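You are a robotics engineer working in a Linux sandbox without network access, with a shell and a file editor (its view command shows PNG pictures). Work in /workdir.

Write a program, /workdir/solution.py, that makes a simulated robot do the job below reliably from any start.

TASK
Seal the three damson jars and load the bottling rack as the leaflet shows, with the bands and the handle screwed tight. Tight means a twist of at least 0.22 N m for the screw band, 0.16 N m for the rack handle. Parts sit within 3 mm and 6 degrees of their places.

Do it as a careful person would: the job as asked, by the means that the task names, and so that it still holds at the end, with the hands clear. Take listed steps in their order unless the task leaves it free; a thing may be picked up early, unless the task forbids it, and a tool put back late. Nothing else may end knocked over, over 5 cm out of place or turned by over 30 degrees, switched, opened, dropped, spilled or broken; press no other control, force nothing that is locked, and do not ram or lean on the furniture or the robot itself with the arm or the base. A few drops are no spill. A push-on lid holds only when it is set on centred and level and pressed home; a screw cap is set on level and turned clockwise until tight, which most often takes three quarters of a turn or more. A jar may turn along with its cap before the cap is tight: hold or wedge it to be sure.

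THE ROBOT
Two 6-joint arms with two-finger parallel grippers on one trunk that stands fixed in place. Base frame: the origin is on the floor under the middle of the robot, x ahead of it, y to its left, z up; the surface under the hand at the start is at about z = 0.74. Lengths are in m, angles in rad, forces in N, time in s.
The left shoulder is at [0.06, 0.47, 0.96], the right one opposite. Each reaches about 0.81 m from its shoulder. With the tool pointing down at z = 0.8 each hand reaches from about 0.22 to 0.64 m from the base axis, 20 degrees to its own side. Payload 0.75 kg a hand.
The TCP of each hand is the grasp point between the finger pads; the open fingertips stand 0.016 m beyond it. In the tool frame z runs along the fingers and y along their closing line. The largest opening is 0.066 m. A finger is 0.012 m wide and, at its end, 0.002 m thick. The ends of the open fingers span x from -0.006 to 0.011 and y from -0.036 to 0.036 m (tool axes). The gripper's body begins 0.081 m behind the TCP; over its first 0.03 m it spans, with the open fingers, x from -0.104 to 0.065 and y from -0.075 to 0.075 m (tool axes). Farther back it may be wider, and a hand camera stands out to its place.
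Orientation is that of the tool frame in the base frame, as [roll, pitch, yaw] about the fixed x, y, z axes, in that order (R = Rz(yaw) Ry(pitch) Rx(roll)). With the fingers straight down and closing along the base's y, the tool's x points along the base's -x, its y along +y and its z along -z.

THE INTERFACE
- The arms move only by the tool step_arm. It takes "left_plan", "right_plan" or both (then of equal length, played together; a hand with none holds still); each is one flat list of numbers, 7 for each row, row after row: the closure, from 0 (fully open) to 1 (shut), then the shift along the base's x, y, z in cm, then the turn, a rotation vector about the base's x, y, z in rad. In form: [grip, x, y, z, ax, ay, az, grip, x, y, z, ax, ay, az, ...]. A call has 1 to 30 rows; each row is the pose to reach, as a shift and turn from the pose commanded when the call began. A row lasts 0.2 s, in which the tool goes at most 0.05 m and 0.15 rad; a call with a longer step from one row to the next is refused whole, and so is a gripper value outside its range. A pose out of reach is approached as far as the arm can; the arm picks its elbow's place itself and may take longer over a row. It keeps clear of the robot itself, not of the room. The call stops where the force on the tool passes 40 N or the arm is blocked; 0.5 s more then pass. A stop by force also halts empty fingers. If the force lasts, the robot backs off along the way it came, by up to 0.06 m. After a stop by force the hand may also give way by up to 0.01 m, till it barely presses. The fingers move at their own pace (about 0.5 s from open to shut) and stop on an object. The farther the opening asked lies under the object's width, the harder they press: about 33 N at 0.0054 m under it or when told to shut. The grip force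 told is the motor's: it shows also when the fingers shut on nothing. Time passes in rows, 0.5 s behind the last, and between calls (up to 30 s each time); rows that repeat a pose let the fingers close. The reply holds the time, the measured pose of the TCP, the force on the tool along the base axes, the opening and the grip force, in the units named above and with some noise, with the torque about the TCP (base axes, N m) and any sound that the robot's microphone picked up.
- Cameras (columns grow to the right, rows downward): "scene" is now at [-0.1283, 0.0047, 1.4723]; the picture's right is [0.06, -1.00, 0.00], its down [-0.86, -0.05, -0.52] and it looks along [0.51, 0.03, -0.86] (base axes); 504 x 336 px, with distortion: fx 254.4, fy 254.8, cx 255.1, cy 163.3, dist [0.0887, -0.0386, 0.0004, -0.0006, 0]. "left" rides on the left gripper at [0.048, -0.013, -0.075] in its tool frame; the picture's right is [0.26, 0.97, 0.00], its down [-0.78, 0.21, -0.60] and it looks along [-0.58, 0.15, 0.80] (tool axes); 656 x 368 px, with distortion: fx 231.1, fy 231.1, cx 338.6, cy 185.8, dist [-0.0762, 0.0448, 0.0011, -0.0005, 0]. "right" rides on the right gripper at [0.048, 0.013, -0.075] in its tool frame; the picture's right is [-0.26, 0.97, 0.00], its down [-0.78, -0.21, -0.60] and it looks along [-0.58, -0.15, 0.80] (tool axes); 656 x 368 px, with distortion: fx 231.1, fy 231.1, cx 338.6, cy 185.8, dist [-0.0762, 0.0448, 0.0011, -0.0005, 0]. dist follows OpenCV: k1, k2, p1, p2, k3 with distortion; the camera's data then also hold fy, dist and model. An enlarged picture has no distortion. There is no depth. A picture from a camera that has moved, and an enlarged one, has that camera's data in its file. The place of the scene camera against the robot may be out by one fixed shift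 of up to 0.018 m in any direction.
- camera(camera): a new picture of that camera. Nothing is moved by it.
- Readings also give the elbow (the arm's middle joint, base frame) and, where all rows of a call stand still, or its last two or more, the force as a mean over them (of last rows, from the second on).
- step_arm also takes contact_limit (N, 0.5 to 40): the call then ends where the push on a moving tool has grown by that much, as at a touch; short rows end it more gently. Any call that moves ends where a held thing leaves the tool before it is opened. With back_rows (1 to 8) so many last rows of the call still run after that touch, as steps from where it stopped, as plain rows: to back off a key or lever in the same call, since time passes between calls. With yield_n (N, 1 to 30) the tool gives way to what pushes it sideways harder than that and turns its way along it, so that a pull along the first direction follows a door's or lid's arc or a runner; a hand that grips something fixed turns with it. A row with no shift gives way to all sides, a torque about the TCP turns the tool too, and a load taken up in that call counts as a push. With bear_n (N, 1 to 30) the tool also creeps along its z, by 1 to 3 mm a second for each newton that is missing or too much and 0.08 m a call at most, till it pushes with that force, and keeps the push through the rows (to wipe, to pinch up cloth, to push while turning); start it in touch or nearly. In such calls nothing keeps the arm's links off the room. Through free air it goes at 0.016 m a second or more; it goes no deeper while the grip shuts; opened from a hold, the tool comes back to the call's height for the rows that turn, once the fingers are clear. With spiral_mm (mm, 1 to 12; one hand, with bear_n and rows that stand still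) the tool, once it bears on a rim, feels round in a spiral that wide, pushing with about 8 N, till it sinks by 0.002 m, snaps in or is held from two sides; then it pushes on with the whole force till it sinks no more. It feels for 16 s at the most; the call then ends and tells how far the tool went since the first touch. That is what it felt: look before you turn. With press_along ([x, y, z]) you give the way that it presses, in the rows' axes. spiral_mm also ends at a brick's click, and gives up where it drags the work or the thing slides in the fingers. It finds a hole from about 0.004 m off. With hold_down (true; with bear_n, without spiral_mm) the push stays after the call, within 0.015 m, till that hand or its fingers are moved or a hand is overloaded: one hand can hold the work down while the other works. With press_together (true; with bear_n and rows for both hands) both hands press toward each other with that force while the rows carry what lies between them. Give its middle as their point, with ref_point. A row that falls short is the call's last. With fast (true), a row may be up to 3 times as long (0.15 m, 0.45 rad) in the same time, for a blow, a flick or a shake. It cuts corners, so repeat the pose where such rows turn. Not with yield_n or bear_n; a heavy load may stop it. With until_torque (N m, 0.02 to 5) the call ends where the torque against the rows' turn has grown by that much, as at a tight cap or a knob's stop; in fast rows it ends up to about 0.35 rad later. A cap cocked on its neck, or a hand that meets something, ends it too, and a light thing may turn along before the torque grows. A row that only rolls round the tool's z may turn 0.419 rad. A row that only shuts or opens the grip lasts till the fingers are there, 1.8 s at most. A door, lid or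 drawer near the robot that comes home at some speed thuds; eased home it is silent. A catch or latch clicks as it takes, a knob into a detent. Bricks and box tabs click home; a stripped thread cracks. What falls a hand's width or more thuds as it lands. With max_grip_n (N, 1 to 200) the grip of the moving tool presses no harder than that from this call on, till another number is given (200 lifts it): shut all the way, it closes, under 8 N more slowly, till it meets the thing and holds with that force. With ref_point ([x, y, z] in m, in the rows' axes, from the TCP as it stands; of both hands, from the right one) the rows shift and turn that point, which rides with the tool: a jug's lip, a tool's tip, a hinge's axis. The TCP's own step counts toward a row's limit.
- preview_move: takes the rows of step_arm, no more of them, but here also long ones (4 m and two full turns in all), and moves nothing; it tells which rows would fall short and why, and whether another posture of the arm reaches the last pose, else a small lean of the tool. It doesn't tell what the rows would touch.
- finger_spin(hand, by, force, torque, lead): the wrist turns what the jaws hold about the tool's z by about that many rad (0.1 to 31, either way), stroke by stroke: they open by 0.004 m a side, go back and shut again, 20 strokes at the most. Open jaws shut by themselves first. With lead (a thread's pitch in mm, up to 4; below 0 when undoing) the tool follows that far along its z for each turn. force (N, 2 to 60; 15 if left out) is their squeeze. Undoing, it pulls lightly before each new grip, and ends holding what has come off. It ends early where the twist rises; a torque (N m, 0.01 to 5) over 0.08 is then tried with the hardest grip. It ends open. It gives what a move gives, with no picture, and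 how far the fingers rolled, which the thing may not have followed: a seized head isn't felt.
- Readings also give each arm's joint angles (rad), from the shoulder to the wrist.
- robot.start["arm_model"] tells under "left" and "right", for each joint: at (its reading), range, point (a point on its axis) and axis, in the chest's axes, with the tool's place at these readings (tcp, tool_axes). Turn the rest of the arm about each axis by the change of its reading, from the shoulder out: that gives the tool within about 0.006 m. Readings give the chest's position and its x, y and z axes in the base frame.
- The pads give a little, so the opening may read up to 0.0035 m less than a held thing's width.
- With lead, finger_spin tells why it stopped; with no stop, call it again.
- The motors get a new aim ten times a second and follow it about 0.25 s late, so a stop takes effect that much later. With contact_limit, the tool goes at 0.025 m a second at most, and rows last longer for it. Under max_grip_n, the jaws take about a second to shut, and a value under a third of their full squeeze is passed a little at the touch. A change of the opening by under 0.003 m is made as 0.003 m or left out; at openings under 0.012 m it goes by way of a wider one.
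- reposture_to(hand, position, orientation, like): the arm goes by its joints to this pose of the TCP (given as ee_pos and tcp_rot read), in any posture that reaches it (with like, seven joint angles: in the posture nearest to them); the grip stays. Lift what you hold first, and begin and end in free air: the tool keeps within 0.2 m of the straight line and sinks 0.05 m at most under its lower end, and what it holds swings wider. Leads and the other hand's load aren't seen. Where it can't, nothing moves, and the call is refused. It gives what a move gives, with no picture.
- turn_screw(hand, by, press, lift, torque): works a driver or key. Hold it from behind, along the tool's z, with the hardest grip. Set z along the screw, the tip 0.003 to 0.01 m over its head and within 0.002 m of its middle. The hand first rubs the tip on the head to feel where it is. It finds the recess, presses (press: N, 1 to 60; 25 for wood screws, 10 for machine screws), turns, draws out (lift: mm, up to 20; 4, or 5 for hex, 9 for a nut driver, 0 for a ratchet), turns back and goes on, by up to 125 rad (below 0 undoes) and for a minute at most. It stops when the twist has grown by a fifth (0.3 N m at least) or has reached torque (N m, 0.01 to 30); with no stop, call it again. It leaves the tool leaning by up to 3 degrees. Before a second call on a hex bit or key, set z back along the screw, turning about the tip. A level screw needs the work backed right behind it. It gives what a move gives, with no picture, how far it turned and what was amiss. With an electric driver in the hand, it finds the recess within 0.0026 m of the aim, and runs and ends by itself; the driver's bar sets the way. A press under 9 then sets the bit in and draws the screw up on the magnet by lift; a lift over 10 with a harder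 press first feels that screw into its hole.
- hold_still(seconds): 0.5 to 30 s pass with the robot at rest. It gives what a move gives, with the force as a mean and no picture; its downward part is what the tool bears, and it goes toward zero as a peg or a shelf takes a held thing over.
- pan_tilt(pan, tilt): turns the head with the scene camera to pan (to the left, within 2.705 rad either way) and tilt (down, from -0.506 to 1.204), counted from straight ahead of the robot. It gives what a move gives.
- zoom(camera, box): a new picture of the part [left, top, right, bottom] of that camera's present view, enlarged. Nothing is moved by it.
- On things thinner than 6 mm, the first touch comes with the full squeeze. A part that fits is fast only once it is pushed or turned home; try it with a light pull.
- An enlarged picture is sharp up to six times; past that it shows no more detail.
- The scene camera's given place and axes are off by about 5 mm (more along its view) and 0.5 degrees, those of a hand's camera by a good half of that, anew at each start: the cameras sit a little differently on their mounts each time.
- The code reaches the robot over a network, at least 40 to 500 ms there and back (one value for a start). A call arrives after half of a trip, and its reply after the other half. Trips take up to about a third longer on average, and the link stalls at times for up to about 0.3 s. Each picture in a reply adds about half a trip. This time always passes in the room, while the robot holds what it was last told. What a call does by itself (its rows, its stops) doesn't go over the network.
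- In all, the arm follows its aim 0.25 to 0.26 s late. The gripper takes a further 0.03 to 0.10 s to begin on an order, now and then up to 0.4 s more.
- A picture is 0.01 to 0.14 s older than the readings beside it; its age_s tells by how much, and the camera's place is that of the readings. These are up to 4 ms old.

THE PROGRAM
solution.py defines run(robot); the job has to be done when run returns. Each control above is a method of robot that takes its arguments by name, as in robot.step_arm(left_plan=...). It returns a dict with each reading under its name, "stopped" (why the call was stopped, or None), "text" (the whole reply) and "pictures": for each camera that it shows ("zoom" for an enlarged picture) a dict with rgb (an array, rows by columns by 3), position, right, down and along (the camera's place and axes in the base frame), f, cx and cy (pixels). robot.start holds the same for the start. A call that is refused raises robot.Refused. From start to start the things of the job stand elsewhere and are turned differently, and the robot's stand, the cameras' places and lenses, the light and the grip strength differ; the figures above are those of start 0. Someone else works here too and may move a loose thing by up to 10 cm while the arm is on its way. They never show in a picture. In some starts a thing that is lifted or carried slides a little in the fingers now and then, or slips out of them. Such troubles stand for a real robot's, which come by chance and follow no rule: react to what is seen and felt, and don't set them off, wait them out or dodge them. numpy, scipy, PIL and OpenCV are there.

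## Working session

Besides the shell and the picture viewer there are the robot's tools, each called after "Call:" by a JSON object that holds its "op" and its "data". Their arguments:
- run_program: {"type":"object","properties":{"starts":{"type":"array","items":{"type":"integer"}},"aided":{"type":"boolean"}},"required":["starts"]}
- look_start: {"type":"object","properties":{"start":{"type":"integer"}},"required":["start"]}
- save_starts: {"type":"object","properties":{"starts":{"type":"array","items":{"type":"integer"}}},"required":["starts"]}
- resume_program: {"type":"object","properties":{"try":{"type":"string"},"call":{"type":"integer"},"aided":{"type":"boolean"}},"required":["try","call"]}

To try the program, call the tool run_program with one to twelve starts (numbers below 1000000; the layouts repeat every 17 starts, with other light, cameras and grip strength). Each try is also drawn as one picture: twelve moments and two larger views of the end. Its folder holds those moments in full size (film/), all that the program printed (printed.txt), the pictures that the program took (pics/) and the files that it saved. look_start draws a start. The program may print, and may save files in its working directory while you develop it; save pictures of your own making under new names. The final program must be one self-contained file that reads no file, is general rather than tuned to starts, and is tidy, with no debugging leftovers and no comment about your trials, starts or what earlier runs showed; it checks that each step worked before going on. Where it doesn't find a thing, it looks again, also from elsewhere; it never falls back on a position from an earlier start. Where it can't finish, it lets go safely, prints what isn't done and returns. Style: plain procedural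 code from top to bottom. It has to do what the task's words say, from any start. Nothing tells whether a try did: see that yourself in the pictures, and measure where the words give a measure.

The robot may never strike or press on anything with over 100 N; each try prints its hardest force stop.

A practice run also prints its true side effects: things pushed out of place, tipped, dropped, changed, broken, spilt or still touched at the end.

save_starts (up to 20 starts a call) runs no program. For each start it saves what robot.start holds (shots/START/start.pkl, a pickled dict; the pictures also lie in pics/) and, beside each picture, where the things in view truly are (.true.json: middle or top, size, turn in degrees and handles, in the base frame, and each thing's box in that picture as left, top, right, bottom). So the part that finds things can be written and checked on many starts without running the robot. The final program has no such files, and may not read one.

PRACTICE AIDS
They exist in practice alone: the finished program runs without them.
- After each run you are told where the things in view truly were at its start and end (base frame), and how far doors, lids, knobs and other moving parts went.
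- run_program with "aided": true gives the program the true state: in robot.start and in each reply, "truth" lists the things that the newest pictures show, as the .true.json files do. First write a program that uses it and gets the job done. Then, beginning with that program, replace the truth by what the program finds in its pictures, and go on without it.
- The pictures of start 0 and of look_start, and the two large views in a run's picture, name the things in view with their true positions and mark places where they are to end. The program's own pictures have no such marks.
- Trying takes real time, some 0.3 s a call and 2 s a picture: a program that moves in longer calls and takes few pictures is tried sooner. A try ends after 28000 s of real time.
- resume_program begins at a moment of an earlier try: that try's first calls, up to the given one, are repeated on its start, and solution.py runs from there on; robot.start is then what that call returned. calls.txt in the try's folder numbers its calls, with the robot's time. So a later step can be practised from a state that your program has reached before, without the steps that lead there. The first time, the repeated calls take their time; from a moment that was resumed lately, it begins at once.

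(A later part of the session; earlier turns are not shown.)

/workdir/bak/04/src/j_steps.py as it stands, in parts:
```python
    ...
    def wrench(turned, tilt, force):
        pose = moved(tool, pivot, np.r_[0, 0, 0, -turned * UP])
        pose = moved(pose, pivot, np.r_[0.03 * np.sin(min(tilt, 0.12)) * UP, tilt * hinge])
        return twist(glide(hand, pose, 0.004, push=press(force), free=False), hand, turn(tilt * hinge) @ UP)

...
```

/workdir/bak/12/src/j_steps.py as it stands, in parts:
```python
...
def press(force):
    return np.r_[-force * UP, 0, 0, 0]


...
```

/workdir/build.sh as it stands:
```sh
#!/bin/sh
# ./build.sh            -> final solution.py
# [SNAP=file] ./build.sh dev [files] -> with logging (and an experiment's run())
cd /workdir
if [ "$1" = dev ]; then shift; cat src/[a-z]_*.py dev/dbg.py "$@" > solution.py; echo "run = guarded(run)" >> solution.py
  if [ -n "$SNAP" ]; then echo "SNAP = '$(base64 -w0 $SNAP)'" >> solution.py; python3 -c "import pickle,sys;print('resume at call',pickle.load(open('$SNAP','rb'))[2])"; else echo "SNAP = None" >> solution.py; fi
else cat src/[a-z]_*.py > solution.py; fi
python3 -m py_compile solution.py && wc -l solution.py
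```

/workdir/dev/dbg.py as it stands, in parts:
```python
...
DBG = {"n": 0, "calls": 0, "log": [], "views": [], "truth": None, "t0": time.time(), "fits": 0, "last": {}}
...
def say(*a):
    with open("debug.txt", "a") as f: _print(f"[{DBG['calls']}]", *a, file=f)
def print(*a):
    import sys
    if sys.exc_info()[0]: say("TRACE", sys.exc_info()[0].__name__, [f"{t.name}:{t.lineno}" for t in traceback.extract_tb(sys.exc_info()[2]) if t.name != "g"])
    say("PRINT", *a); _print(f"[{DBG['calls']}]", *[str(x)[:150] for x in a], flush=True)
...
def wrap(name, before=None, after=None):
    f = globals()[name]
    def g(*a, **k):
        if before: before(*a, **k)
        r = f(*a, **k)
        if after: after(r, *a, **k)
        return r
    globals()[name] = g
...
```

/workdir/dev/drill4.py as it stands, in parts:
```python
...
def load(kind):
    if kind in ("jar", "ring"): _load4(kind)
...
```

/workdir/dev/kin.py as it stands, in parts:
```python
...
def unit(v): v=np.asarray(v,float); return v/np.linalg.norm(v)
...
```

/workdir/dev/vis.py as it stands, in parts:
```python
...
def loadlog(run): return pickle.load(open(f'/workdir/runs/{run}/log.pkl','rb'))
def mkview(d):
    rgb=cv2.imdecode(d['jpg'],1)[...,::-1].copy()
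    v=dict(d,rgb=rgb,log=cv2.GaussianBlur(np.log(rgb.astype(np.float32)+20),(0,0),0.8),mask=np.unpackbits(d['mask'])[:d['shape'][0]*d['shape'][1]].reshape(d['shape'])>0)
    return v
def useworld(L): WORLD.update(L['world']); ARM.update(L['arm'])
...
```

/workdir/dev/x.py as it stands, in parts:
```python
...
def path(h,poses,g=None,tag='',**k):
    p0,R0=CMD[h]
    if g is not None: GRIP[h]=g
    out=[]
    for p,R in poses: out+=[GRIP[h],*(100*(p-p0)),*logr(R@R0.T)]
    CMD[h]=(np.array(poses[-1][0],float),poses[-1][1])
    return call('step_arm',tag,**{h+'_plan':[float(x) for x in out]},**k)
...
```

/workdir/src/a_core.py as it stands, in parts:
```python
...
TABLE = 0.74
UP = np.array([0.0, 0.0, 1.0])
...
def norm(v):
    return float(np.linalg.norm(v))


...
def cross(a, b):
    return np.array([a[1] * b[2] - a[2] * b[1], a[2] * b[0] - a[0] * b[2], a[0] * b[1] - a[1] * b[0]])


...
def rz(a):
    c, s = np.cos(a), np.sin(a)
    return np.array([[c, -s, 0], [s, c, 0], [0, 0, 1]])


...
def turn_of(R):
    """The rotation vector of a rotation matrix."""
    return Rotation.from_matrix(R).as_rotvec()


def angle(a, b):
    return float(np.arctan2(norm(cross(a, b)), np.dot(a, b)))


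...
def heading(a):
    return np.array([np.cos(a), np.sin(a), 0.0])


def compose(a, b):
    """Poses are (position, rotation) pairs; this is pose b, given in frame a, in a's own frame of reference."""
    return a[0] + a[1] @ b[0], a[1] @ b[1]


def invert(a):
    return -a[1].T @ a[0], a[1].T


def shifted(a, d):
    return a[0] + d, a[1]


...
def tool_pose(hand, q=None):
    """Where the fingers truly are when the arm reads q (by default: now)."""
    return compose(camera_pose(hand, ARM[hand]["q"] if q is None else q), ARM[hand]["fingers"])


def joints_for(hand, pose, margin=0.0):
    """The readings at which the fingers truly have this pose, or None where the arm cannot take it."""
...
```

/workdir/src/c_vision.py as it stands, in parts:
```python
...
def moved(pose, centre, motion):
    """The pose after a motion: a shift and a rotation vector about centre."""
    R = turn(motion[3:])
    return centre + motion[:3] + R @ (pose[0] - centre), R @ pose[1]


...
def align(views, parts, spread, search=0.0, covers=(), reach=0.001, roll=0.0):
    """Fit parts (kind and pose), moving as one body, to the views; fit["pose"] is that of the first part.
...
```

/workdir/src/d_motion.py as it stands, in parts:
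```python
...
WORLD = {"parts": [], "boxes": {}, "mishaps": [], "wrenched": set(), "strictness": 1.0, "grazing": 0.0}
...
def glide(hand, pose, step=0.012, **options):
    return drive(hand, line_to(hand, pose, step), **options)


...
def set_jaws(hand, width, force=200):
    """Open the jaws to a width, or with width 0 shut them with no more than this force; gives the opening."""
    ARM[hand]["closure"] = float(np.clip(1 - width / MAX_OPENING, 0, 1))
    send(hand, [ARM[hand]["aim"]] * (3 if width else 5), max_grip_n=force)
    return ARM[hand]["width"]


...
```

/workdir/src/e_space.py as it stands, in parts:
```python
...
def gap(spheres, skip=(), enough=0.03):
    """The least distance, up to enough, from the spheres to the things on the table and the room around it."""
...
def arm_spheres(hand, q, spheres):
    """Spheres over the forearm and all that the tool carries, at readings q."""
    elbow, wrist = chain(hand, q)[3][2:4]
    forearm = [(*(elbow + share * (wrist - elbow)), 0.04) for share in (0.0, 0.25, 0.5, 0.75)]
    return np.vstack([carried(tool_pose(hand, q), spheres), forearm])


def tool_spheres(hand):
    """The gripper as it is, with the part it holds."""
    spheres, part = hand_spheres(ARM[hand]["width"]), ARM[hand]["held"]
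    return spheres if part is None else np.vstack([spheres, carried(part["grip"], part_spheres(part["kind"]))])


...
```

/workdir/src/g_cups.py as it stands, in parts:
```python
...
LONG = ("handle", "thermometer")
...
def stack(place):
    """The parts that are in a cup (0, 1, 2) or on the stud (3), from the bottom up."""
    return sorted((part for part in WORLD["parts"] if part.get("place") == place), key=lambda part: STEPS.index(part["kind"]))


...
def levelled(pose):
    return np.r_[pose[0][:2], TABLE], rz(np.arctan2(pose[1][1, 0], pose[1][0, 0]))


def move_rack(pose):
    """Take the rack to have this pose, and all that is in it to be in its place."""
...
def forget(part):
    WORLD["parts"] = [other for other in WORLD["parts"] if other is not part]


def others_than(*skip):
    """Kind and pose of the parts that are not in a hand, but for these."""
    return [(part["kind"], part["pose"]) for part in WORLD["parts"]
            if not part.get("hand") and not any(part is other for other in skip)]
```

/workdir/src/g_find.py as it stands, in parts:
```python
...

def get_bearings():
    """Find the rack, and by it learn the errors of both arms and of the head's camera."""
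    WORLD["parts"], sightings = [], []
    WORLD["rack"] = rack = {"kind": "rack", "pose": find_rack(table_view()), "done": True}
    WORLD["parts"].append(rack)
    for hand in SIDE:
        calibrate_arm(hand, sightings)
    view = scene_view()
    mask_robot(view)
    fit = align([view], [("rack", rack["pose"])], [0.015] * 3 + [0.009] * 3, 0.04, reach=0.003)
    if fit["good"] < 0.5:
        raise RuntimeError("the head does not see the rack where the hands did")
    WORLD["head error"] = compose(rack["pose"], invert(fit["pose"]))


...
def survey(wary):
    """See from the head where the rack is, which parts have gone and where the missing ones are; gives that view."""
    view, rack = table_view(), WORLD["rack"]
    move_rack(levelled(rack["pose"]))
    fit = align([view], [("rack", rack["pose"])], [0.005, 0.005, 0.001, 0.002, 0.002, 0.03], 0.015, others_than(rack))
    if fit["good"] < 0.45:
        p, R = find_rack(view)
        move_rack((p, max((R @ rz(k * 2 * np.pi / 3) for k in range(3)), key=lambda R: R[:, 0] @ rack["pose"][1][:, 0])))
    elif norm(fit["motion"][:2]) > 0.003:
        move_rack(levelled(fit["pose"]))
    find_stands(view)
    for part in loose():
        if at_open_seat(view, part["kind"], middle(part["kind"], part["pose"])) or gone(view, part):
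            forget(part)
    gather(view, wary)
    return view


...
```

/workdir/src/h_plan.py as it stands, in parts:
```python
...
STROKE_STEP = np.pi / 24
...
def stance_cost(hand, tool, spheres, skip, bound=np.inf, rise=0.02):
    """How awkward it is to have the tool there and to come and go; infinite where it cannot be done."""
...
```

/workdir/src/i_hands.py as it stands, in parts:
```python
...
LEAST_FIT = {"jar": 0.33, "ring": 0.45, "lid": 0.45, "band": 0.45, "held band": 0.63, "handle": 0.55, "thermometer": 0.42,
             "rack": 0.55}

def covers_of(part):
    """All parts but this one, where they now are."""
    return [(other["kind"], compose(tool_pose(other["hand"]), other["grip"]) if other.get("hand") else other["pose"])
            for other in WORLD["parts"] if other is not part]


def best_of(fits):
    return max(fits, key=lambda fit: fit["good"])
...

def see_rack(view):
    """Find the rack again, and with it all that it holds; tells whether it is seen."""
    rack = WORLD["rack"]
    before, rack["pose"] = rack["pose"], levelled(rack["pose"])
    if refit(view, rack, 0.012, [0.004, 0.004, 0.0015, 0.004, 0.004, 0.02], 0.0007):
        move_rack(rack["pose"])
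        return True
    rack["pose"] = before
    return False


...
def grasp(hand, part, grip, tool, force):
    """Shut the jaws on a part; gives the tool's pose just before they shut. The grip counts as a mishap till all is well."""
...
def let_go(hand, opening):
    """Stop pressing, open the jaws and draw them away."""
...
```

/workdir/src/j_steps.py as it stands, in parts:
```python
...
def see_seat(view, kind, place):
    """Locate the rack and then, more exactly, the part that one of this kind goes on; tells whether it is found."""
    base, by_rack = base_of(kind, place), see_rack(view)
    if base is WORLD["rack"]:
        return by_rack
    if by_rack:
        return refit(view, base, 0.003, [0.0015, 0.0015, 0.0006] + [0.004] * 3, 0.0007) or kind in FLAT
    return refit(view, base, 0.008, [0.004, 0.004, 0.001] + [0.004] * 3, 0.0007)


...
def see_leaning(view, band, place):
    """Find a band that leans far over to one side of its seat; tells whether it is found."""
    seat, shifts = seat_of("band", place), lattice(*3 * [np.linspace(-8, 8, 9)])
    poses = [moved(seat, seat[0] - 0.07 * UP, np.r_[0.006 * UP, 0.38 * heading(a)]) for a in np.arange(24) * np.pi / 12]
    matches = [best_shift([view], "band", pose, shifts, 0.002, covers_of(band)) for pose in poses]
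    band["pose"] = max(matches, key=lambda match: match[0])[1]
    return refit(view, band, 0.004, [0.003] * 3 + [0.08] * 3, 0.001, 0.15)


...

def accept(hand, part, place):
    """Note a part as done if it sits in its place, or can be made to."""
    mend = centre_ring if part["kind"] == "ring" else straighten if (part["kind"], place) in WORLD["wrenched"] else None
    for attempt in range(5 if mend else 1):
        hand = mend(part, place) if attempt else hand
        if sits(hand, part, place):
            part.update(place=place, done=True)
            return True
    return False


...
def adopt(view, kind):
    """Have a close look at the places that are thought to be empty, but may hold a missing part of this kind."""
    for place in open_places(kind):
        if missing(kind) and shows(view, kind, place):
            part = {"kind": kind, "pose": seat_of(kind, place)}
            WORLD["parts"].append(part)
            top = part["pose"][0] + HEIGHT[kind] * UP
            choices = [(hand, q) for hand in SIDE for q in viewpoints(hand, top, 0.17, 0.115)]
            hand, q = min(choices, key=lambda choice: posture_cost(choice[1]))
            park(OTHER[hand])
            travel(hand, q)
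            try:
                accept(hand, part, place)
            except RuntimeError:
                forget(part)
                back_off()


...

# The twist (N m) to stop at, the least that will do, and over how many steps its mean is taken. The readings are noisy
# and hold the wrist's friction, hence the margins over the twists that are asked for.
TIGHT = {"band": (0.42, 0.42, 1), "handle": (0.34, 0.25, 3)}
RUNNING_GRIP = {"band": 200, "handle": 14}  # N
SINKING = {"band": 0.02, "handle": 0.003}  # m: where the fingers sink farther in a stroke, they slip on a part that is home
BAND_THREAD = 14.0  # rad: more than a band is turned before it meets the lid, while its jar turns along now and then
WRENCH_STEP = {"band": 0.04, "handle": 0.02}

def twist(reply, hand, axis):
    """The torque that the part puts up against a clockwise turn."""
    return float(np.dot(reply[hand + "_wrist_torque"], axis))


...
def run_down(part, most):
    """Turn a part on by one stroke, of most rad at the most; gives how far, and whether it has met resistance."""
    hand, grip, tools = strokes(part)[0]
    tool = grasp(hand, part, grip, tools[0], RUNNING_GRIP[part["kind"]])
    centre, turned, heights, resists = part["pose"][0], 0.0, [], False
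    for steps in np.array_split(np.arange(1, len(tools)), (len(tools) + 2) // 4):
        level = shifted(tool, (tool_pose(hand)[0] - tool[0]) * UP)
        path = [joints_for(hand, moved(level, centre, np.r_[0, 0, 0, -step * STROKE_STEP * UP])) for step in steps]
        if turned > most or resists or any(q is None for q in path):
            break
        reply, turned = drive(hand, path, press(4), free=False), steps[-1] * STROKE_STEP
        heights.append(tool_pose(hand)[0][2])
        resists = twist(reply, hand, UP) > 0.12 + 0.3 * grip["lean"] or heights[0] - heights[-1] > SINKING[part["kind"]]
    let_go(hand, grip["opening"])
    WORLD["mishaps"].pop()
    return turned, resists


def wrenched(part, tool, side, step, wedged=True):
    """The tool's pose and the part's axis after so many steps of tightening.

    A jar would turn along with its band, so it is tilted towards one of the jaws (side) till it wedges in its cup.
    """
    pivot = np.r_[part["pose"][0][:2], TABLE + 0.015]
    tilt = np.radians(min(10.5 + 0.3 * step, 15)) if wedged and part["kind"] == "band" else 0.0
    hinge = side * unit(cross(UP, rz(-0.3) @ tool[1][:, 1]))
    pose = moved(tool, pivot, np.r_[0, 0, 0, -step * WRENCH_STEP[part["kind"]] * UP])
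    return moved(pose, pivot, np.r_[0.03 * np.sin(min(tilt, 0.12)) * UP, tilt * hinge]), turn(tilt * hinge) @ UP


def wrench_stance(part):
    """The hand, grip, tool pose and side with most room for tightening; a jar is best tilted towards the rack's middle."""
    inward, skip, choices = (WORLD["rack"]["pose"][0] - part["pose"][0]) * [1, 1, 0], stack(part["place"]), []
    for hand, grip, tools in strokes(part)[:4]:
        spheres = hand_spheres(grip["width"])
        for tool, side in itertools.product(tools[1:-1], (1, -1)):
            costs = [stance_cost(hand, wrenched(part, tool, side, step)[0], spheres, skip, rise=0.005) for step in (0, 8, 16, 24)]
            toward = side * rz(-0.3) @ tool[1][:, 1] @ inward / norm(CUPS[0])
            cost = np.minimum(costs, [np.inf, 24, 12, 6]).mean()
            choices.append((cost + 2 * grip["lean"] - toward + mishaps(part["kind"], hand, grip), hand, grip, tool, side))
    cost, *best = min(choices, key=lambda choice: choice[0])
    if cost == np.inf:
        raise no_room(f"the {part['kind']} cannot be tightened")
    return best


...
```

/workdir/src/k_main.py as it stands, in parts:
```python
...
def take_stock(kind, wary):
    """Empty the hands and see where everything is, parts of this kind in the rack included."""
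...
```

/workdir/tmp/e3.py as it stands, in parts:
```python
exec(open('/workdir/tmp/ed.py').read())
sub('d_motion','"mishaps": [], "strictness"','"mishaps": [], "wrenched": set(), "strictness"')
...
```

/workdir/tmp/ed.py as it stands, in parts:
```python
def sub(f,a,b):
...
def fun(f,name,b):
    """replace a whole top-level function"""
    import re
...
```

```bash
cd /workdir && cat dev/vis.py; cat tmp/par.sh; cat tmp/ed.py; sed -n 159,200p src/f_look.py
```

```text
import sys,pickle,glob,os
for f in sorted(glob.glob('/workdir/src/[a-y]_*.py')): exec(compile(open(f).read(),f,'exec'))
np.set_printoptions(precision=2,suppress=True,linewidth=200)
def overlay(view,parts,k=2,crop=True,covers=(),gamma=1.0,pad=25):
    im=cv2.resize(view['rgb'],None,fx=k,fy=k,interpolation=cv2.INTER_CUBIC); A=[]
    if gamma!=1: im=((im/255.)**gamma*255).astype(np.uint8)
    for i,(kind,pose) in enumerate(parts):
        P,p,n=seen_edges(view,kind,pose,covers); ok=in_view(view,p); A+=list(p[ok])
        for q,o in zip(p,ok): cv2.circle(im,(int((q[0]+.5)*k),int((q[1]+.5)*k)),1,[(0,255,255),(255,255,0),(255,0,255),(0,255,0)][i%4] if o else (90,90,255),-1)
    if crop and A:
        A=np.array(A); a=np.maximum(0,(A.min(0)-pad)*k).astype(int); b=((A.max(0)+pad)*k).astype(int); im=im[a[1]:b[1],a[0]:b[0]]
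    return im
def sheet(ims,out='/workdir/tmp/a.png',cols=3,size=None,labels=None):
    if size: ims=[cv2.resize(i,None,fx=min(size[0]/i.shape[1],size[1]/i.shape[0]),fy=min(size[0]/i.shape[1],size[1]/i.shape[0]),interpolation=cv2.INTER_AREA) for i in ims]
    w=max(i.shape[1] for i in ims);h=max(i.shape[0] for i in ims)
    W=np.zeros((h*((len(ims)+cols-1)//cols),w*cols,3),np.uint8)
    for j,im in enumerate(ims):
        W[(j//cols)*h:(j//cols)*h+im.shape[0],(j%cols)*w:(j%cols)*w+im.shape[1]]=im
        if labels: cv2.putText(W,str(labels[j]),((j%cols)*w+3,(j//cols)*h+14),0,0.5,(255,255,255),3); cv2.putText(W,str(labels[j]),((j%cols)*w+3,(j//cols)*h+14),0,0.5,(0,0,160),1)
    cv2.imwrite(out,W[...,::-1])
def loadlog(run): return pickle.load(open(f'/workdir/runs/{run}/log.pkl','rb'))
def mkview(d):
    rgb=cv2.imdecode(d['jpg'],1)[...,::-1].copy()
    v=dict(d,rgb=rgb,log=cv2.GaussianBlur(np.log(rgb.astype(np.float32)+20),(0,0),0.8),mask=np.unpackbits(d['mask'])[:d['shape'][0]*d['shape'][1]].reshape(d['shape'])>0)
    return v
def useworld(L): WORLD.update(L['world']); ARM.update(L['arm'])
def findrun(run):
    g=sorted(glob.glob(f'/workdir/runs/*{run}')); return os.path.basename(g[-1])
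def crop(view,parts,covers=(),size=380,pad=20,gamma=0.8,dots=True,around=None):
    im=((view['rgb']/255.)**gamma*255); im[view['mask']]+=(0,0,25); im=np.clip(im,0,255).astype(np.uint8)
    pts=[seen_edges(view,k,pose,list(covers)+parts[:i]+parts[i+1:])[1] for i,(k,pose) in enumerate(parts)]; A=np.vstack(pts) if around is None else project(view,around); A=A[in_view(dict(view,mask=view['mask']&False),A)]
    if not len(A): A=np.array([[0,0],im.shape[1::-1]])
    a=np.maximum(0,A.min(0)-pad).astype(int); b=np.minimum(im.shape[1::-1],A.max(0)+pad).astype(int)
    k=size/max(b-a); im=cv2.resize(im[a[1]:b[1],a[0]:b[0]],None,fx=k,fy=k,interpolation=cv2.INTER_CUBIC if k>1 else cv2.INTER_AREA)
    for i,p in enumerate(pts if dots else []):
        for u in ((p-a+.5)*k)[in_view(view,p)].astype(int): cv2.circle(im,(int(u[0]),int(u[1])),int(size>500),[(0,255,255),(255,255,0),(255,0,255)][i%3],-1)
    return im
export OMP_NUM_THREADS=1; f=$1; shift; (python3 $f 0 "$@" > tmp/o0 2>&1 & python3 $f 1 "$@" > tmp/o1 2>&1; wait); cat tmp/o0 tmp/o1
python3 -c "
import cv2,numpy as np
a,b=cv2.imread('tmp/p0.png'),cv2.imread('tmp/p1.png'); w=max(a.shape[1],b.shape[1]); cv2.imwrite('tmp/a.png',np.vstack([np.pad(x,((0,0),(0,w-x.shape[1]),(0,0))) for x in (a,b)]))"
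def sub(f,a,b):
    f='/workdir/'+(f if '/' in f else 'src/'+f.replace('.py','')+'.py')
    s=open(f).read(); assert s.count(a)==1,(f,a,s.count(a)); open(f,'w').write(s.replace(a,b))
def fun(f,name,b):
    """replace a whole top-level function"""
    import re
    f='/workdir/'+(f if '/' in f else 'src/'+f.replace('.py','')+'.py'); s=open(f).read()
    m=re.search(r'^def '+name+r'\(.*?(?=^\n\n(?=\S)|\Z)',s,re.S|re.M); assert m,(f,name)
    open(f,'w').write(s[:m.start()]+(b.strip('\n')+'\n' if b.strip() else '')+s[m.end()+(0 if b.strip() else 2):])
def table_grid(step, height=0.0):
    """Points over the part of the table that the arms can work on."""
    x, y = np.meshgrid(np.arange(0.19, 0.77, step), np.arange(-0.6, 0.69, step))
    return np.dstack([x, y, np.full_like(x, TABLE + height)])


def joined_view(camera, lens, points, times):
    """Enlarged pictures of all the points, put together into one; lens is a plain picture from that camera."""
    whole, pixels = np.array(lens["rgb"].shape[1::-1], float), project(lens, points)
    pixels = pixels[((pixels > 0) & (pixels < whole)).all(1)]
    size, low, high = whole / times, pixels.min(0), pixels.max(0)
    counts, tiles = np.ceil((high - low) / (size - 5)).astype(int), []
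    for cell in np.ndindex(*counts):
        corner = np.clip((low + high - size) / 2 + (cell - (counts - 1) / 2) * (size - 5), 0, whole - size)
        if ((pixels > corner + 3) & (pixels < corner + size - 3)).all(1).any():
            tiles.append(order("zoom", camera=camera, box=np.r_[corner, corner + size].tolist())["pictures"]["zoom"])
    f = times * lens["fx"]
    spans = [(np.array([[0, 0], tile["rgb"].shape[1::-1]]) - [tile["cx"], tile["cy"]]) * f / tile["f"] for tile in tiles]
    centre = -np.min(spans, axis=(0, 1))
    cols, rows = (np.max(spans, axis=(0, 1)) + centre).astype(int)
    rgb, filled = np.zeros((rows, cols, 3), np.uint8), np.zeros((rows, cols), bool)
    for tile, span in zip(tiles, spans):
        warp = np.column_stack([np.eye(2) * f / tile["f"], span[0] + centre])
        inside = cv2.warpAffine(np.ones(tile["rgb"].shape[:2], np.float32), warp, (cols, rows)) > 0.999
        laid, shared = cv2.warpAffine(np.asarray(tile["rgb"]), warp, (cols, rows)), inside & filled
        gain = (rgb[shared].sum(0) + 1.0) / (laid[shared].sum(0) + 1.0)
        rgb[inside] = np.minimum(gain * laid[inside], 255)
        filled |= inside
    view = read_view(dict(tiles[-1], rgb=rgb, f=f, fy=f, cx=centre[0], cy=centre[1]))
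    view["mask"] = cv2.dilate(np.uint8(~filled), np.ones((9, 9), np.uint8)) > 0
    return view


def scene_view():
    """The whole table, enlarged, from the head."""
    for hand in SIDE:
        park(hand)
    lens = read_view(order("camera", camera="scene")["pictures"]["scene"])
    return joined_view("scene", lens, np.vstack([*table_grid(0.02), *table_grid(0.02, 0.11)]), 5)
```

```bash
cd /workdir && cat > tmp/rk.py <<'E'
exec(open('/workdir/dev/vis.py').read())
import time
half=int(sys.argv[1]); rng=np.random.default_rng(half); res=[]
for run in sorted(os.path.basename(os.path.dirname(f)) for f in glob.glob('/workdir/runs/04[012]_*/log.pkl'))[half::2][:6]:
    L=loadlog(run); useworld(L)
    V=[(d,f) for d in L['views'] for f in d['fits'] if f['parts'][0][0]=='rack' and f['fit']['good']>0.55 and 'spread' in f and f['search'] in(0.012,0.015)
       and sum(k=='band' and p[0][2]>0.8 for k,p in f['covers'])>=1]
    pick=[V[i] for i in rng.choice(len(V),4,replace=False)]+[x for x in V if 'hand' not in x[0]][:1]
    for d,f in pick:
        v=mkview(d); true=f['fit']['pose']
        for dy in (0.07,0.14,0.25):
            a=rng.uniform(0,6.3); m=np.r_[0.1*dy*heading(a),0,0,dy*rng.choice([-1,1])]
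            start=moved(true,true[0],m); cov=[(k,moved(p,true[0],m)) if norm((p[0]-true[0])[:2])<0.08 and p[0][2]<0.86 else (k,p) for k,p in f['covers']]
            def err(fit): e=compose(invert(true),fit['pose']); return norm(e[0])<0.002 and abs(turn_of(e[1])[2])<0.02
            t=time.time(); A=align([v],[('rack',levelled(start))],f['spread'],f['search'],cov,f['reach']); t1=time.time()
            B=align([v],[('rack',levelled(start))],np.array(f['spread'])*[3,3,1,1,1,7],0.03,cov,f['reach'],0.25); t2=time.time()
            mv=compose(B['pose'],invert(start)); cov2=[(k,compose(mv,p)) if norm((p[0]-start[0])[:2])<0.08 and p[0][2]<0.86 else (k,p) for k,p in cov]
            C=align([v],[('rack',levelled(B['pose']))],f['spread'],f['search'],cov2,f['reach'])
            res.append(('hand' in d,dy,f['fit']['good'],A['good'],err(A),B['good'],err(B),C['good'],err(C),t1-t,t2-t1))
pickle.dump(res,open(f'/workdir/tmp/rk{half}.pkl','wb'))
E
export OMP_NUM_THREADS=1; (python3 tmp/rk.py 0 & python3 tmp/rk.py 1; wait); python3 - <<'E'
import pickle,numpy as np
R=np.array(sum([pickle.load(open(f'/workdir/tmp/rk{h}.pkl','rb')) for h in (0,1)],[]),float)
for hand in (1,0):
  for dy in (.07,.14,.25):
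    r=R[(R[:,0]==hand)&(R[:,1]==dy)]; th=.55 if hand else .45
    print('hand' if hand else 'head',dy,len(r),*[f"| {n}: right {((r[:,i]>th)&(r[:,i+1]>0)).sum()} wrong {((r[:,i]>th)&(r[:,i+1]==0)).sum()}" for n,i in (('A',3),('B',5),('C',7))],r[:,9:].mean(0).round(1) if len(r) else '')
E
```

```text
hand 0.07 47 | A: right 1 wrong 35 | B: right 39 wrong 5 | C: right 40 wrong 4 [0.2 0.4]
hand 0.14 47 | A: right 0 wrong 11 | B: right 30 wrong 12 | C: right 35 wrong 7 [0.1 0.4]
hand 0.25 47 | A: right 0 wrong 1 | B: right 24 wrong 5 | C: right 33 wrong 7 [0.1 0.4]
head 0.07 3 | A: right 0 wrong 3 | B: right 3 wrong 0 | C: right 3 wrong 0 [0.8 0.8]
head 0.14 3 | A: right 0 wrong 3 | B: right 3 wrong 0 | C: right 3 wrong 0 [0.1 0.1]
head 0.25 3 | A: right 0 wrong 0 | B: right 3 wrong 0 | C: right 3 wrong 0 [0.1 0.3]
```

```bash
cd /workdir && sed -i 's/for dy in (0.07,0.14,0.25)/for dy in (0.0,0.035,0.07,0.14)/; s/and sum(k==.band. and p\[0\]\[2\]>0.8 for k,p in f\[.covers.\])>=1\]/and sum(k=="lid" and p[0][2]>0.8 for k,p in f["covers"])>=1]/; s/len(V),4,replace/len(V),8,replace/; s/f\[.fit.\]\[.good.\]>0.55/f["fit"]["good"]>0.5/' tmp/rk.py && export OMP_NUM_THREADS=1; (python3 tmp/rk.py 0 & python3 tmp/rk.py 1; wait); cat > tmp/rk2.py <<'E'
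import pickle,numpy as np
R=np.array(sum([pickle.load(open(f'/workdir/tmp/rk{h}.pkl','rb')) for h in (0,1)],[]),float)
for hand in (1,0):
  for dy in sorted(set(R[:,1])):
    r=R[(R[:,0]==hand)&(R[:,1]==dy)]; th=.55 if hand else .45; s=''
    for mg in (9,0.03,0.06,0.1):
        use=r[:,7]>r[:,3]+mg; g=np.where(use,r[:,7],r[:,3]); ok=np.where(use,r[:,8],r[:,4])>0
        s+=f"| mg {mg}: right {((g>th)&ok).sum()} wrong {((g>th)&~ok).sum()} "
    print('hand' if hand else 'head',dy,len(r),s, 'true good',np.percentile(r[:,2],[10,50]).round(2) if len(r) else '')
E
python3 tmp/rk2.py
```

```text
hand 0.0 96 | mg 9: right 95 wrong 1 | mg 0.03: right 94 wrong 2 | mg 0.06: right 94 wrong 2 | mg 0.1: right 95 wrong 1  true good [0.74 0.81]
hand 0.035 96 | mg 9: right 16 wrong 70 | mg 0.03: right 89 wrong 6 | mg 0.06: right 87 wrong 8 | mg 0.1: right 84 wrong 11  true good [0.74 0.81]
hand 0.07 96 | mg 9: right 0 wrong 68 | mg 0.03: right 85 wrong 11 | mg 0.06: right 85 wrong 11 | mg 0.1: right 82 wrong 14  true good [0.74 0.81]
hand 0.14 96 | mg 9: right 0 wrong 27 | mg 0.03: right 72 wrong 20 | mg 0.06: right 71 wrong 21 | mg 0.1: right 71 wrong 21  true good [0.74 0.81]
head 0.0 3 | mg 9: right 3 wrong 0 | mg 0.03: right 3 wrong 0 | mg 0.06: right 3 wrong 0 | mg 0.1: right 3 wrong 0  true good [0.79 0.79]
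head 0.035 3 | mg 9: right 3 wrong 0 | mg 0.03: right 3 wrong 0 | mg 0.06: right 3 wrong 0 | mg 0.1: right 3 wrong 0  true good [0.79 0.79]
head 0.07 3 | mg 9: right 0 wrong 3 | mg 0.03: right 3 wrong 0 | mg 0.06: right 3 wrong 0 | mg 0.1: right 3 wrong 0  true good [0.79 0.79]
head 0.14 3 | mg 9: right 0 wrong 3 | mg 0.03: right 3 wrong 0 | mg 0.06: right 3 wrong 0 | mg 0.1: right 3 wrong 0  true good [0.79 0.79]
```

```bash
cd /workdir && python3 - <<'E'
s=open('tmp/rk.py').read()
a=s.index("            B=align"); b=s.index("            res.append")
s=s[:a]+"""            W=lambda p,roll,se:align([v],[('rack',levelled(p))],np.array(f['spread'])*[3,3,1,1,1,7],se,cov,f['reach'],roll)
            B=max([W(start,0.08,0.015),W(start,0.22,0.03)],key=lambda f:f['good']); t2=time.time()
            B0=W(start,0.2,0.03); C=max([B0,W(B0['pose'],0.08,0.01)],key=lambda f:f['good'])
"""+s[b:]
open('tmp/rk.py','w').write(s)
s=open('tmp/rk2.py').read()
s=s.replace("for mg in (9,0.03,0.06,0.1):","for mg,i in ((9,5),(0.05,5),(0.05,7)):").replace("r[:,7]","r[:,i]").replace("r[:,8]","r[:,i+1]")
open('tmp/rk2.py','w').write(s)
E
export OMP_NUM_THREADS=1; (python3 tmp/rk.py 0 & python3 tmp/rk.py 1; wait); python3 tmp/rk2.py | head -4
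```

```text
hand 0.0 96 | mg 9: right 95 wrong 1 | mg 0.05: right 95 wrong 1 | mg 0.05: right 95 wrong 1  true good [0.74 0.81]
hand 0.035 96 | mg 9: right 17 wrong 69 | mg 0.05: right 87 wrong 8 | mg 0.05: right 86 wrong 9  true good [0.74 0.81]
hand 0.07 96 | mg 9: right 0 wrong 68 | mg 0.05: right 84 wrong 12 | mg 0.05: right 85 wrong 11  true good [0.74 0.81]
hand 0.14 96 | mg 9: right 0 wrong 27 | mg 0.05: right 74 wrong 18 | mg 0.05: right 78 wrong 12  true good [0.74 0.81]
```

```bash
cd /workdir && diff -r src bak/15/src && echo same && grep -n "set_jaws\|closure" src/*.py | cut -c1-170
```

```text
same
src/d_motion.py:77:            plan += [arm["closure"], *(100 * (p - start[0])), *turn_of(R @ start[1].T)]
src/d_motion.py:171:def set_jaws(hand, width, force=200):
src/d_motion.py:173:    ARM[hand]["closure"] = float(np.clip(1 - width / MAX_OPENING, 0, 1))
src/d_motion.py:183:        ARM[hand] = {"lens": lens, "mount": mount, "fingers": invert(mount), "errors": np.zeros(24), "closure": 0.0,
src/i_hands.py:110:    set_jaws(hand, grip["opening"])
src/i_hands.py:130:    set_jaws(hand, 0, force)
src/i_hands.py:219:    set_jaws(hand, opening)
src/i_hands.py:284:        if not arm["held"] and arm["closure"] == 1:
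src/i_hands.py:285:            set_jaws(hand, arm["width"] + 0.012)
src/j_steps.py:132:    set_jaws(hand, MAX_OPENING)
src/j_steps.py:137:        set_jaws(hand, 0.05, 10)
```

```bash
cd /workdir && python3 - <<'E'
exec(open('/workdir/tmp/ed.py').read())
sub('g_find','def get_bearings():','''def fit_rack(view, spread, search, reach):
    """The rack's fit near where it is thought to be, or a clearly better one that has it dragged farther or turned."""
    rack, wide = WORLD["rack"], np.array(spread) * [3, 3, 1, 1, 1, 7]
    best = fit = align([view], [("rack", levelled(rack["pose"]))], spread, search, covers_of(rack), reach)
    pose, count = rack["pose"], fit["count"]
    for search, roll in ((0.03, 0.2), (0.01, 0.08)):
        fit = align([view], [("rack", levelled(pose))], wide, search, covers_of(rack), reach, roll)
        pose, fit["good"] = fit["pose"], fit["good"] - 0.06
        best = fit if fit["good"] > best["good"] and fit["count"] > 0.7 * count else best
    return best


def get_bearings():''')
sub('g_find','''    fit = align([view], [("rack", rack["pose"])], [0.005, 0.005, 0.001, 0.002, 0.002, 0.03], 0.015, others_than(rack))
''','''    fit = fit_rack(view, [0.005, 0.005, 0.001, 0.002, 0.002, 0.03], 0.015, 0.001)
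''')
sub('g_find','''    elif norm(fit["motion"][:2]) > 0.003:''','''    elif norm((fit["pose"][0] - rack["pose"][0])[:2]) > 0.003 or angle(fit["pose"][1][:, 0], rack["pose"][1][:, 0]) > 0.04:''')
fun('i_hands','see_rack','''def see_rack(view):
    """Find the rack again, and with it all that it holds; tells whether it is seen."""
    fit = fit_rack(view, [0.004, 0.004, 0.0015, 0.004, 0.004, 0.02], 0.012, 0.0007)
    seen = fit["good"] >= LEAST_FIT["rack"] and fit["count"] >= 40
    if seen:
        move_rack(fit["pose"])
    return seen
''')
fun('i_hands','covers_of','')
sub('g_cups','def others_than(*skip):','''def covers_of(part):
    """All parts but this one, where they now are."""
    return [(other["kind"], compose(tool_pose(other["hand"]), other["grip"]) if other.get("hand") else other["pose"])
            for other in WORLD["parts"] if other is not part]


def others_than(*skip):''')
sub('j_steps','''                accept(hand, part, place)
            except RuntimeError:''','''                if not accept(hand, part, place) and (kind, place) in WORLD["wrenched"]:
                    forget(part)
            except RuntimeError:''')
sub('j_steps','''    """Have a close look at the places that are thought to be empty, but may hold a missing part of this kind."""''',
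'''    """Have a close look at the places that are thought to be empty, but may hold a missing part of this kind.

    One that sits askew there is loose, and will be put in anew, unless it is a band that is fast on its jar.
    """''')
sub('j_steps','''# The twist (N m) to stop at, the least that will do, and over how many steps its mean is taken. The readings are noisy
# and hold the wrist's friction, hence the margins over the twists that are asked for.
TIGHT = {"band": (0.42, 0.42, 1), "handle": (0.34, 0.25, 3)}''','''# The twist (N m) to stop at, the least that will do, and over how many steps its mean is taken. The readings are noisy
# and hold the wrist's friction, the more so for a tool that leans; hence the margins over the twists that are asked for.
TIGHT = {"band": (0.35, 0.35, 1), "handle": (0.34, 0.25, 3)}
LEAN_DOUBT = {"band": 0.17, "handle": 0.0}  # N m per rad of lean''')
sub('j_steps','''BAND_THREAD = 14.0  # rad''','''BEARING_DOWN = {"band": 0.0004, "handle": 0.0}  # m a step: a jar that is not kept down hangs in the thread and turns along
BAND_THREAD = 15.0  # rad''')
sub('j_steps','''WRENCH_STEP = {"band": 0.04, "handle": 0.02}''','''WRENCH_STEPS = {"band": (13, 0.06), "handle": (36, 0.02)}  # how many there are in a try, and of how many rad
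SIDE_BONUS = 0.0''')
sub('j_steps','''        level = shifted(tool, (tool_pose(hand)[0] - tool[0]) * UP)
        path = [joints_for(hand, moved(level, centre, np.r_[0, 0, 0, -step * STROKE_STEP * UP])) for step in steps]
''','''        levels = tool_pose(hand)[0][2] - tool[0][2] - BEARING_DOWN[part["kind"]] * (1 + steps - steps[0])
        path = [joints_for(hand, moved(tool, centre, np.r_[z * UP, -step * STROKE_STEP * UP])) for step, z in zip(steps, levels)]
''')
sub('j_steps','''    tilt = np.radians(min(10.5 + 0.3 * step, 15)) if''','''    tilt = np.radians(min(10.5 + 0.45 * step, 15)) if''')
sub('j_steps','''-step * WRENCH_STEP[part["kind"]] * UP''','''-step * WRENCH_STEPS[part["kind"]][1] * UP''')
sub('j_steps','''            costs = [stance_cost(hand, wrenched(part, tool, side, step)[0], spheres, skip, rise=0.005) for step in (0, 8, 16, 24)]
''','''            steps = np.arange(4) * min(8, WRENCH_STEPS[part["kind"]][0] // 3)
            costs = [stance_cost(hand, wrenched(part, tool, side, step)[0], spheres, skip, rise=0.005) for step in steps]
''')
sub('j_steps','''            cost = np.minimum(costs, [np.inf, 24, 12, 6]).mean()''','''            cost = np.minimum(costs, [np.inf, 24, 12, 6]).mean() - SIDE_BONUS * side''')
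fun('j_steps','tighten','''def wrench(hand, part, tool, side, doubt):
    """Turn the gripped part on in small steps till its twist is reached, and stand it up again; gives the highest twist.

    Where the hand is carried farther over than it was sent, the jar is coming out of its wedge, and the try ends.
    """
    (enough, _, count), twists, most = TIGHT[part["kind"]], [], 0.0
    for step in range(WRENCH_STEPS[part["kind"]][0]):
        pose, axis = wrenched(part, tool, side, step)
        q = joints_for(hand, pose)
        if most > enough or q is None or gap(arm_spheres(hand, q, tool_spheres(hand)), stack(part["place"])) < 0:
            break
        twists.append(twist(glide(hand, pose, 0.004, push=press(8), free=False), hand, axis) - doubt)
        if (tool_pose(hand)[0] - pose[0]) @ unit(axis * [1, 1, 0]) > 0.0035:
            break
        most = max(most, sum(twists[1:][-count:]) / count)
    q = joints_for(hand, wrenched(part, tool, side, max(0, len(twists) - 2), False)[0])
    glide(hand, tool if q is None else tool_pose(hand, q), 0.004, free=False)
    return most


def tighten(part):
    """Make one try at tightening a part; gives the hand, and whether the twist was reached.

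    The jaws are asked to shut no farther than their full squeeze takes: if they slip off, they do not knock the jar over.
    """
    kind, (hand, grip, tool, side) = part["kind"], wrench_stance(part)
    tool = grasp(hand, part, grip, tool, 200)
    if kind == "band":
        WORLD["wrenched"].add((kind, part["place"]))
        set_jaws(hand, grip["width"] - 0.008)
    try:
        part["twist"] = wrench(hand, part, tool, side, LEAN_DOUBT[kind] * grip["lean"])
    except RuntimeError:
        set_jaws(hand, grip["opening"])
        raise
    let_go(hand, grip["opening"])
    WORLD["mishaps"].pop()
    return hand, part["twist"] > TIGHT[kind][1]
''')
E
cat > dev/drill5.py <<'E'
import random
_wrenched5 = wrenched
def wrenched(part, tool, side, step, wedged=True):
    DBG["pose"] = r = _wrenched5(part, tool, side, step, wedged); DBG["side"] = side; return r
def _astray(r, reply, hand, axis):
    if axis is not UP and "pose" in DBG:
        pose = DBG["pose"][0]; say("  astray", pose[1].T @ (tool_pose(hand)[0] - pose[0]) * 1e3, "side", DBG["side"], "F", reply[hand + "_grasp_force"])
wrap("twist", None, _astray)
def loosen(part):
    hand, grip, tool, side = wrench_stance(part)
    tool = tool_pose(hand, joints_for(hand, _wrenched5(part, tool, side, 8, False)[0]) if joints_for(hand, _wrenched5(part, tool, side, 8, False)[0]) is not None else joints_for(hand, tool))
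    tool = grasp(hand, part, grip, tool, 200); set_jaws(hand, grip["width"] - 0.008); say("LOOSEN")
    pivot = np.r_[part["pose"][0][:2], TABLE + 0.015]; hinge = side * unit(cross(UP, rz(0.2) @ tool[1][:, 1])); n = random.choice([3, 4, 5]); k = 0
    try:
        for k in range(n + 1):
            pose = moved(moved(tool, pivot, np.r_[0, 0, 0, k * 0.11 * UP]), pivot, np.r_[0.0036 * UP, np.radians(min(13 + k, 15)) * hinge])
            if joints_for(hand, pose) is None: break
            twist(glide(hand, pose, 0.004, push=press(8), free=False), hand, UP)
        glide(hand, moved(tool, pivot, np.r_[0, 0, 0, k * 0.1 * UP]), 0.004, free=False)
    except RuntimeError:
        set_jaws(hand, grip["opening"]); raise
    let_go(hand, grip["opening"]); WORLD["mishaps"].pop(); say("LOOSENED")
    if not accept(hand, part, part["place"]): raise RuntimeError("askew after loosening")
_load5 = load
def load(kind):
    global SIDE_BONUS, BAND_THREAD
    if kind in LONG: return
    _load5(kind)
    if kind != "band": return
    BAND_THREAD = 0.3
    for i in range(12):
        SIDE_BONUS = random.choice([-0.6, 0.6]); part = [p for p in WORLD["parts"] if p["kind"] == "band" and p["place"] == i % 3][0]
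        try:
            loosen(part)
            for _ in range(3):
                hand, tight = tighten(part)
                if not accept(hand, part, part["place"]): raise RuntimeError("askew")
                if tight: break
        except RuntimeError as e:
            print("DRILL", i, e); part["tight"] = False; take_stock("band", True); _load5("band")
E
./build.sh dev dev/drill5.py && sed -n '/^def run_down/,/^def wrenched/p' src/j_steps.py
```

```text
2685 solution.py
def run_down(part, most):
    """Turn a part on by one stroke, of most rad at the most; gives how far, and whether it has met resistance."""
    hand, grip, tools = strokes(part)[0]
    tool = grasp(hand, part, grip, tools[0], RUNNING_GRIP[part["kind"]])
    centre, turned, heights, resists = part["pose"][0], 0.0, [], False
    for steps in np.array_split(np.arange(1, len(tools)), (len(tools) + 2) // 4):
        levels = tool_pose(hand)[0][2] - tool[0][2] - BEARING_DOWN[part["kind"]] * (1 + steps - steps[0])
        path = [joints_for(hand, moved(tool, centre, np.r_[z * UP, -step * STROKE_STEP * UP])) for step, z in zip(steps, levels)]
        if turned > most or resists or any(q is None for q in path):
            break
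        reply, turned = drive(hand, path, press(4), free=False), steps[-1] * STROKE_STEP
        heights.append(tool_pose(hand)[0][2])
        resists = twist(reply, hand, UP) > 0.12 + 0.3 * grip["lean"] or heights[0] - heights[-1] > SINKING[part["kind"]]
    let_go(hand, grip["opening"])
    WORLD["mishaps"].pop()
    return turned, resists


def wrenched(part, tool, side, step, wedged=True):
```

```bash
cd /workdir && ls && wc -l src/*.py && cat dev/drill5.py && cat build.sh
```

```text
__pycache__
bak
build.sh
dev
pics
runs
shots
solution.py
src
start0
tmp
   181 src/a_core.py
   300 src/c_vision.py
   187 src/d_motion.py
   161 src/e_space.py
   197 src/f_look.py
    67 src/g_cups.py
   404 src/g_find.py
   277 src/h_plan.py
   284 src/i_hands.py
   359 src/j_steps.py
    90 src/k_main.py
  2507 total
import random
_wrenched5 = wrenched
def wrenched(part, tool, side, step, wedged=True):
    DBG["pose"] = r = _wrenched5(part, tool, side, step, wedged); DBG["side"] = side; return r
def _astray(r, reply, hand, axis):
    if axis is not UP and "pose" in DBG:
        pose = DBG["pose"][0]; say("  astray", pose[1].T @ (tool_pose(hand)[0] - pose[0]) * 1e3, "side", DBG["side"], "F", reply[hand + "_grasp_force"])
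wrap("twist", None, _astray)
def loosen(part):
    hand, grip, tool, side = wrench_stance(part)
    tool = tool_pose(hand, joints_for(hand, _wrenched5(part, tool, side, 8, False)[0]) if joints_for(hand, _wrenched5(part, tool, side, 8, False)[0]) is not None else joints_for(hand, tool))
    tool = grasp(hand, part, grip, tool, 200); set_jaws(hand, grip["width"] - 0.008); say("LOOSEN")
    pivot = np.r_[part["pose"][0][:2], TABLE + 0.015]; hinge = side * unit(cross(UP, rz(0.2) @ tool[1][:, 1])); n = random.choice([3, 4, 5]); k = 0
    try:
        for k in range(n + 1):
            pose = moved(moved(tool, pivot, np.r_[0, 0, 0, k * 0.11 * UP]), pivot, np.r_[0.0036 * UP, np.radians(min(13 + k, 15)) * hinge])
            if joints_for(hand, pose) is None: break
            twist(glide(hand, pose, 0.004, push=press(8), free=False), hand, UP)
        glide(hand, moved(tool, pivot, np.r_[0, 0, 0, k * 0.1 * UP]), 0.004, free=False)
    except RuntimeError:
        set_jaws(hand, grip["opening"]); raise
    let_go(hand, grip["opening"]); WORLD["mishaps"].pop(); say("LOOSENED")
    if not accept(hand, part, part["place"]): raise RuntimeError("askew after loosening")
_load5 = load
def load(kind):
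    global SIDE_BONUS, BAND_THREAD
    if kind in LONG: return
    _load5(kind)
    if kind != "band": return
    BAND_THREAD = 0.3
    for i in range(12):
        SIDE_BONUS = random.choice([-0.6, 0.6]); part = [p for p in WORLD["parts"] if p["kind"] == "band" and p["place"] == i % 3][0]
        try:
            loosen(part)
            for _ in range(3):
                hand, tight = tighten(part)
                if not accept(hand, part, part["place"]): raise RuntimeError("askew")
                if tight: break
        except RuntimeError as e:
            print("DRILL", i, e); part["tight"] = False; take_stock("band", True); _load5("band")
#!/bin/sh
# ./build.sh            -> final solution.py
# [SNAP=file] ./build.sh dev [files] -> with logging (and an experiment's run())
cd /workdir
if [ "$1" = dev ]; then shift; cat src/[a-z]_*.py dev/dbg.py "$@" > solution.py; echo "run = guarded(run)" >> solution.py
  if [ -n "$SNAP" ]; then echo "SNAP = '$(base64 -w0 $SNAP)'" >> solution.py; python3 -c "import pickle,sys;print('resume at call',pickle.load(open('$SNAP','rb'))[2])"; else echo "SNAP = None" >> solution.py; fi
else cat src/[a-z]_*.py > solution.py; fi
python3 -m py_compile solution.py && wc -l solution.py
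```

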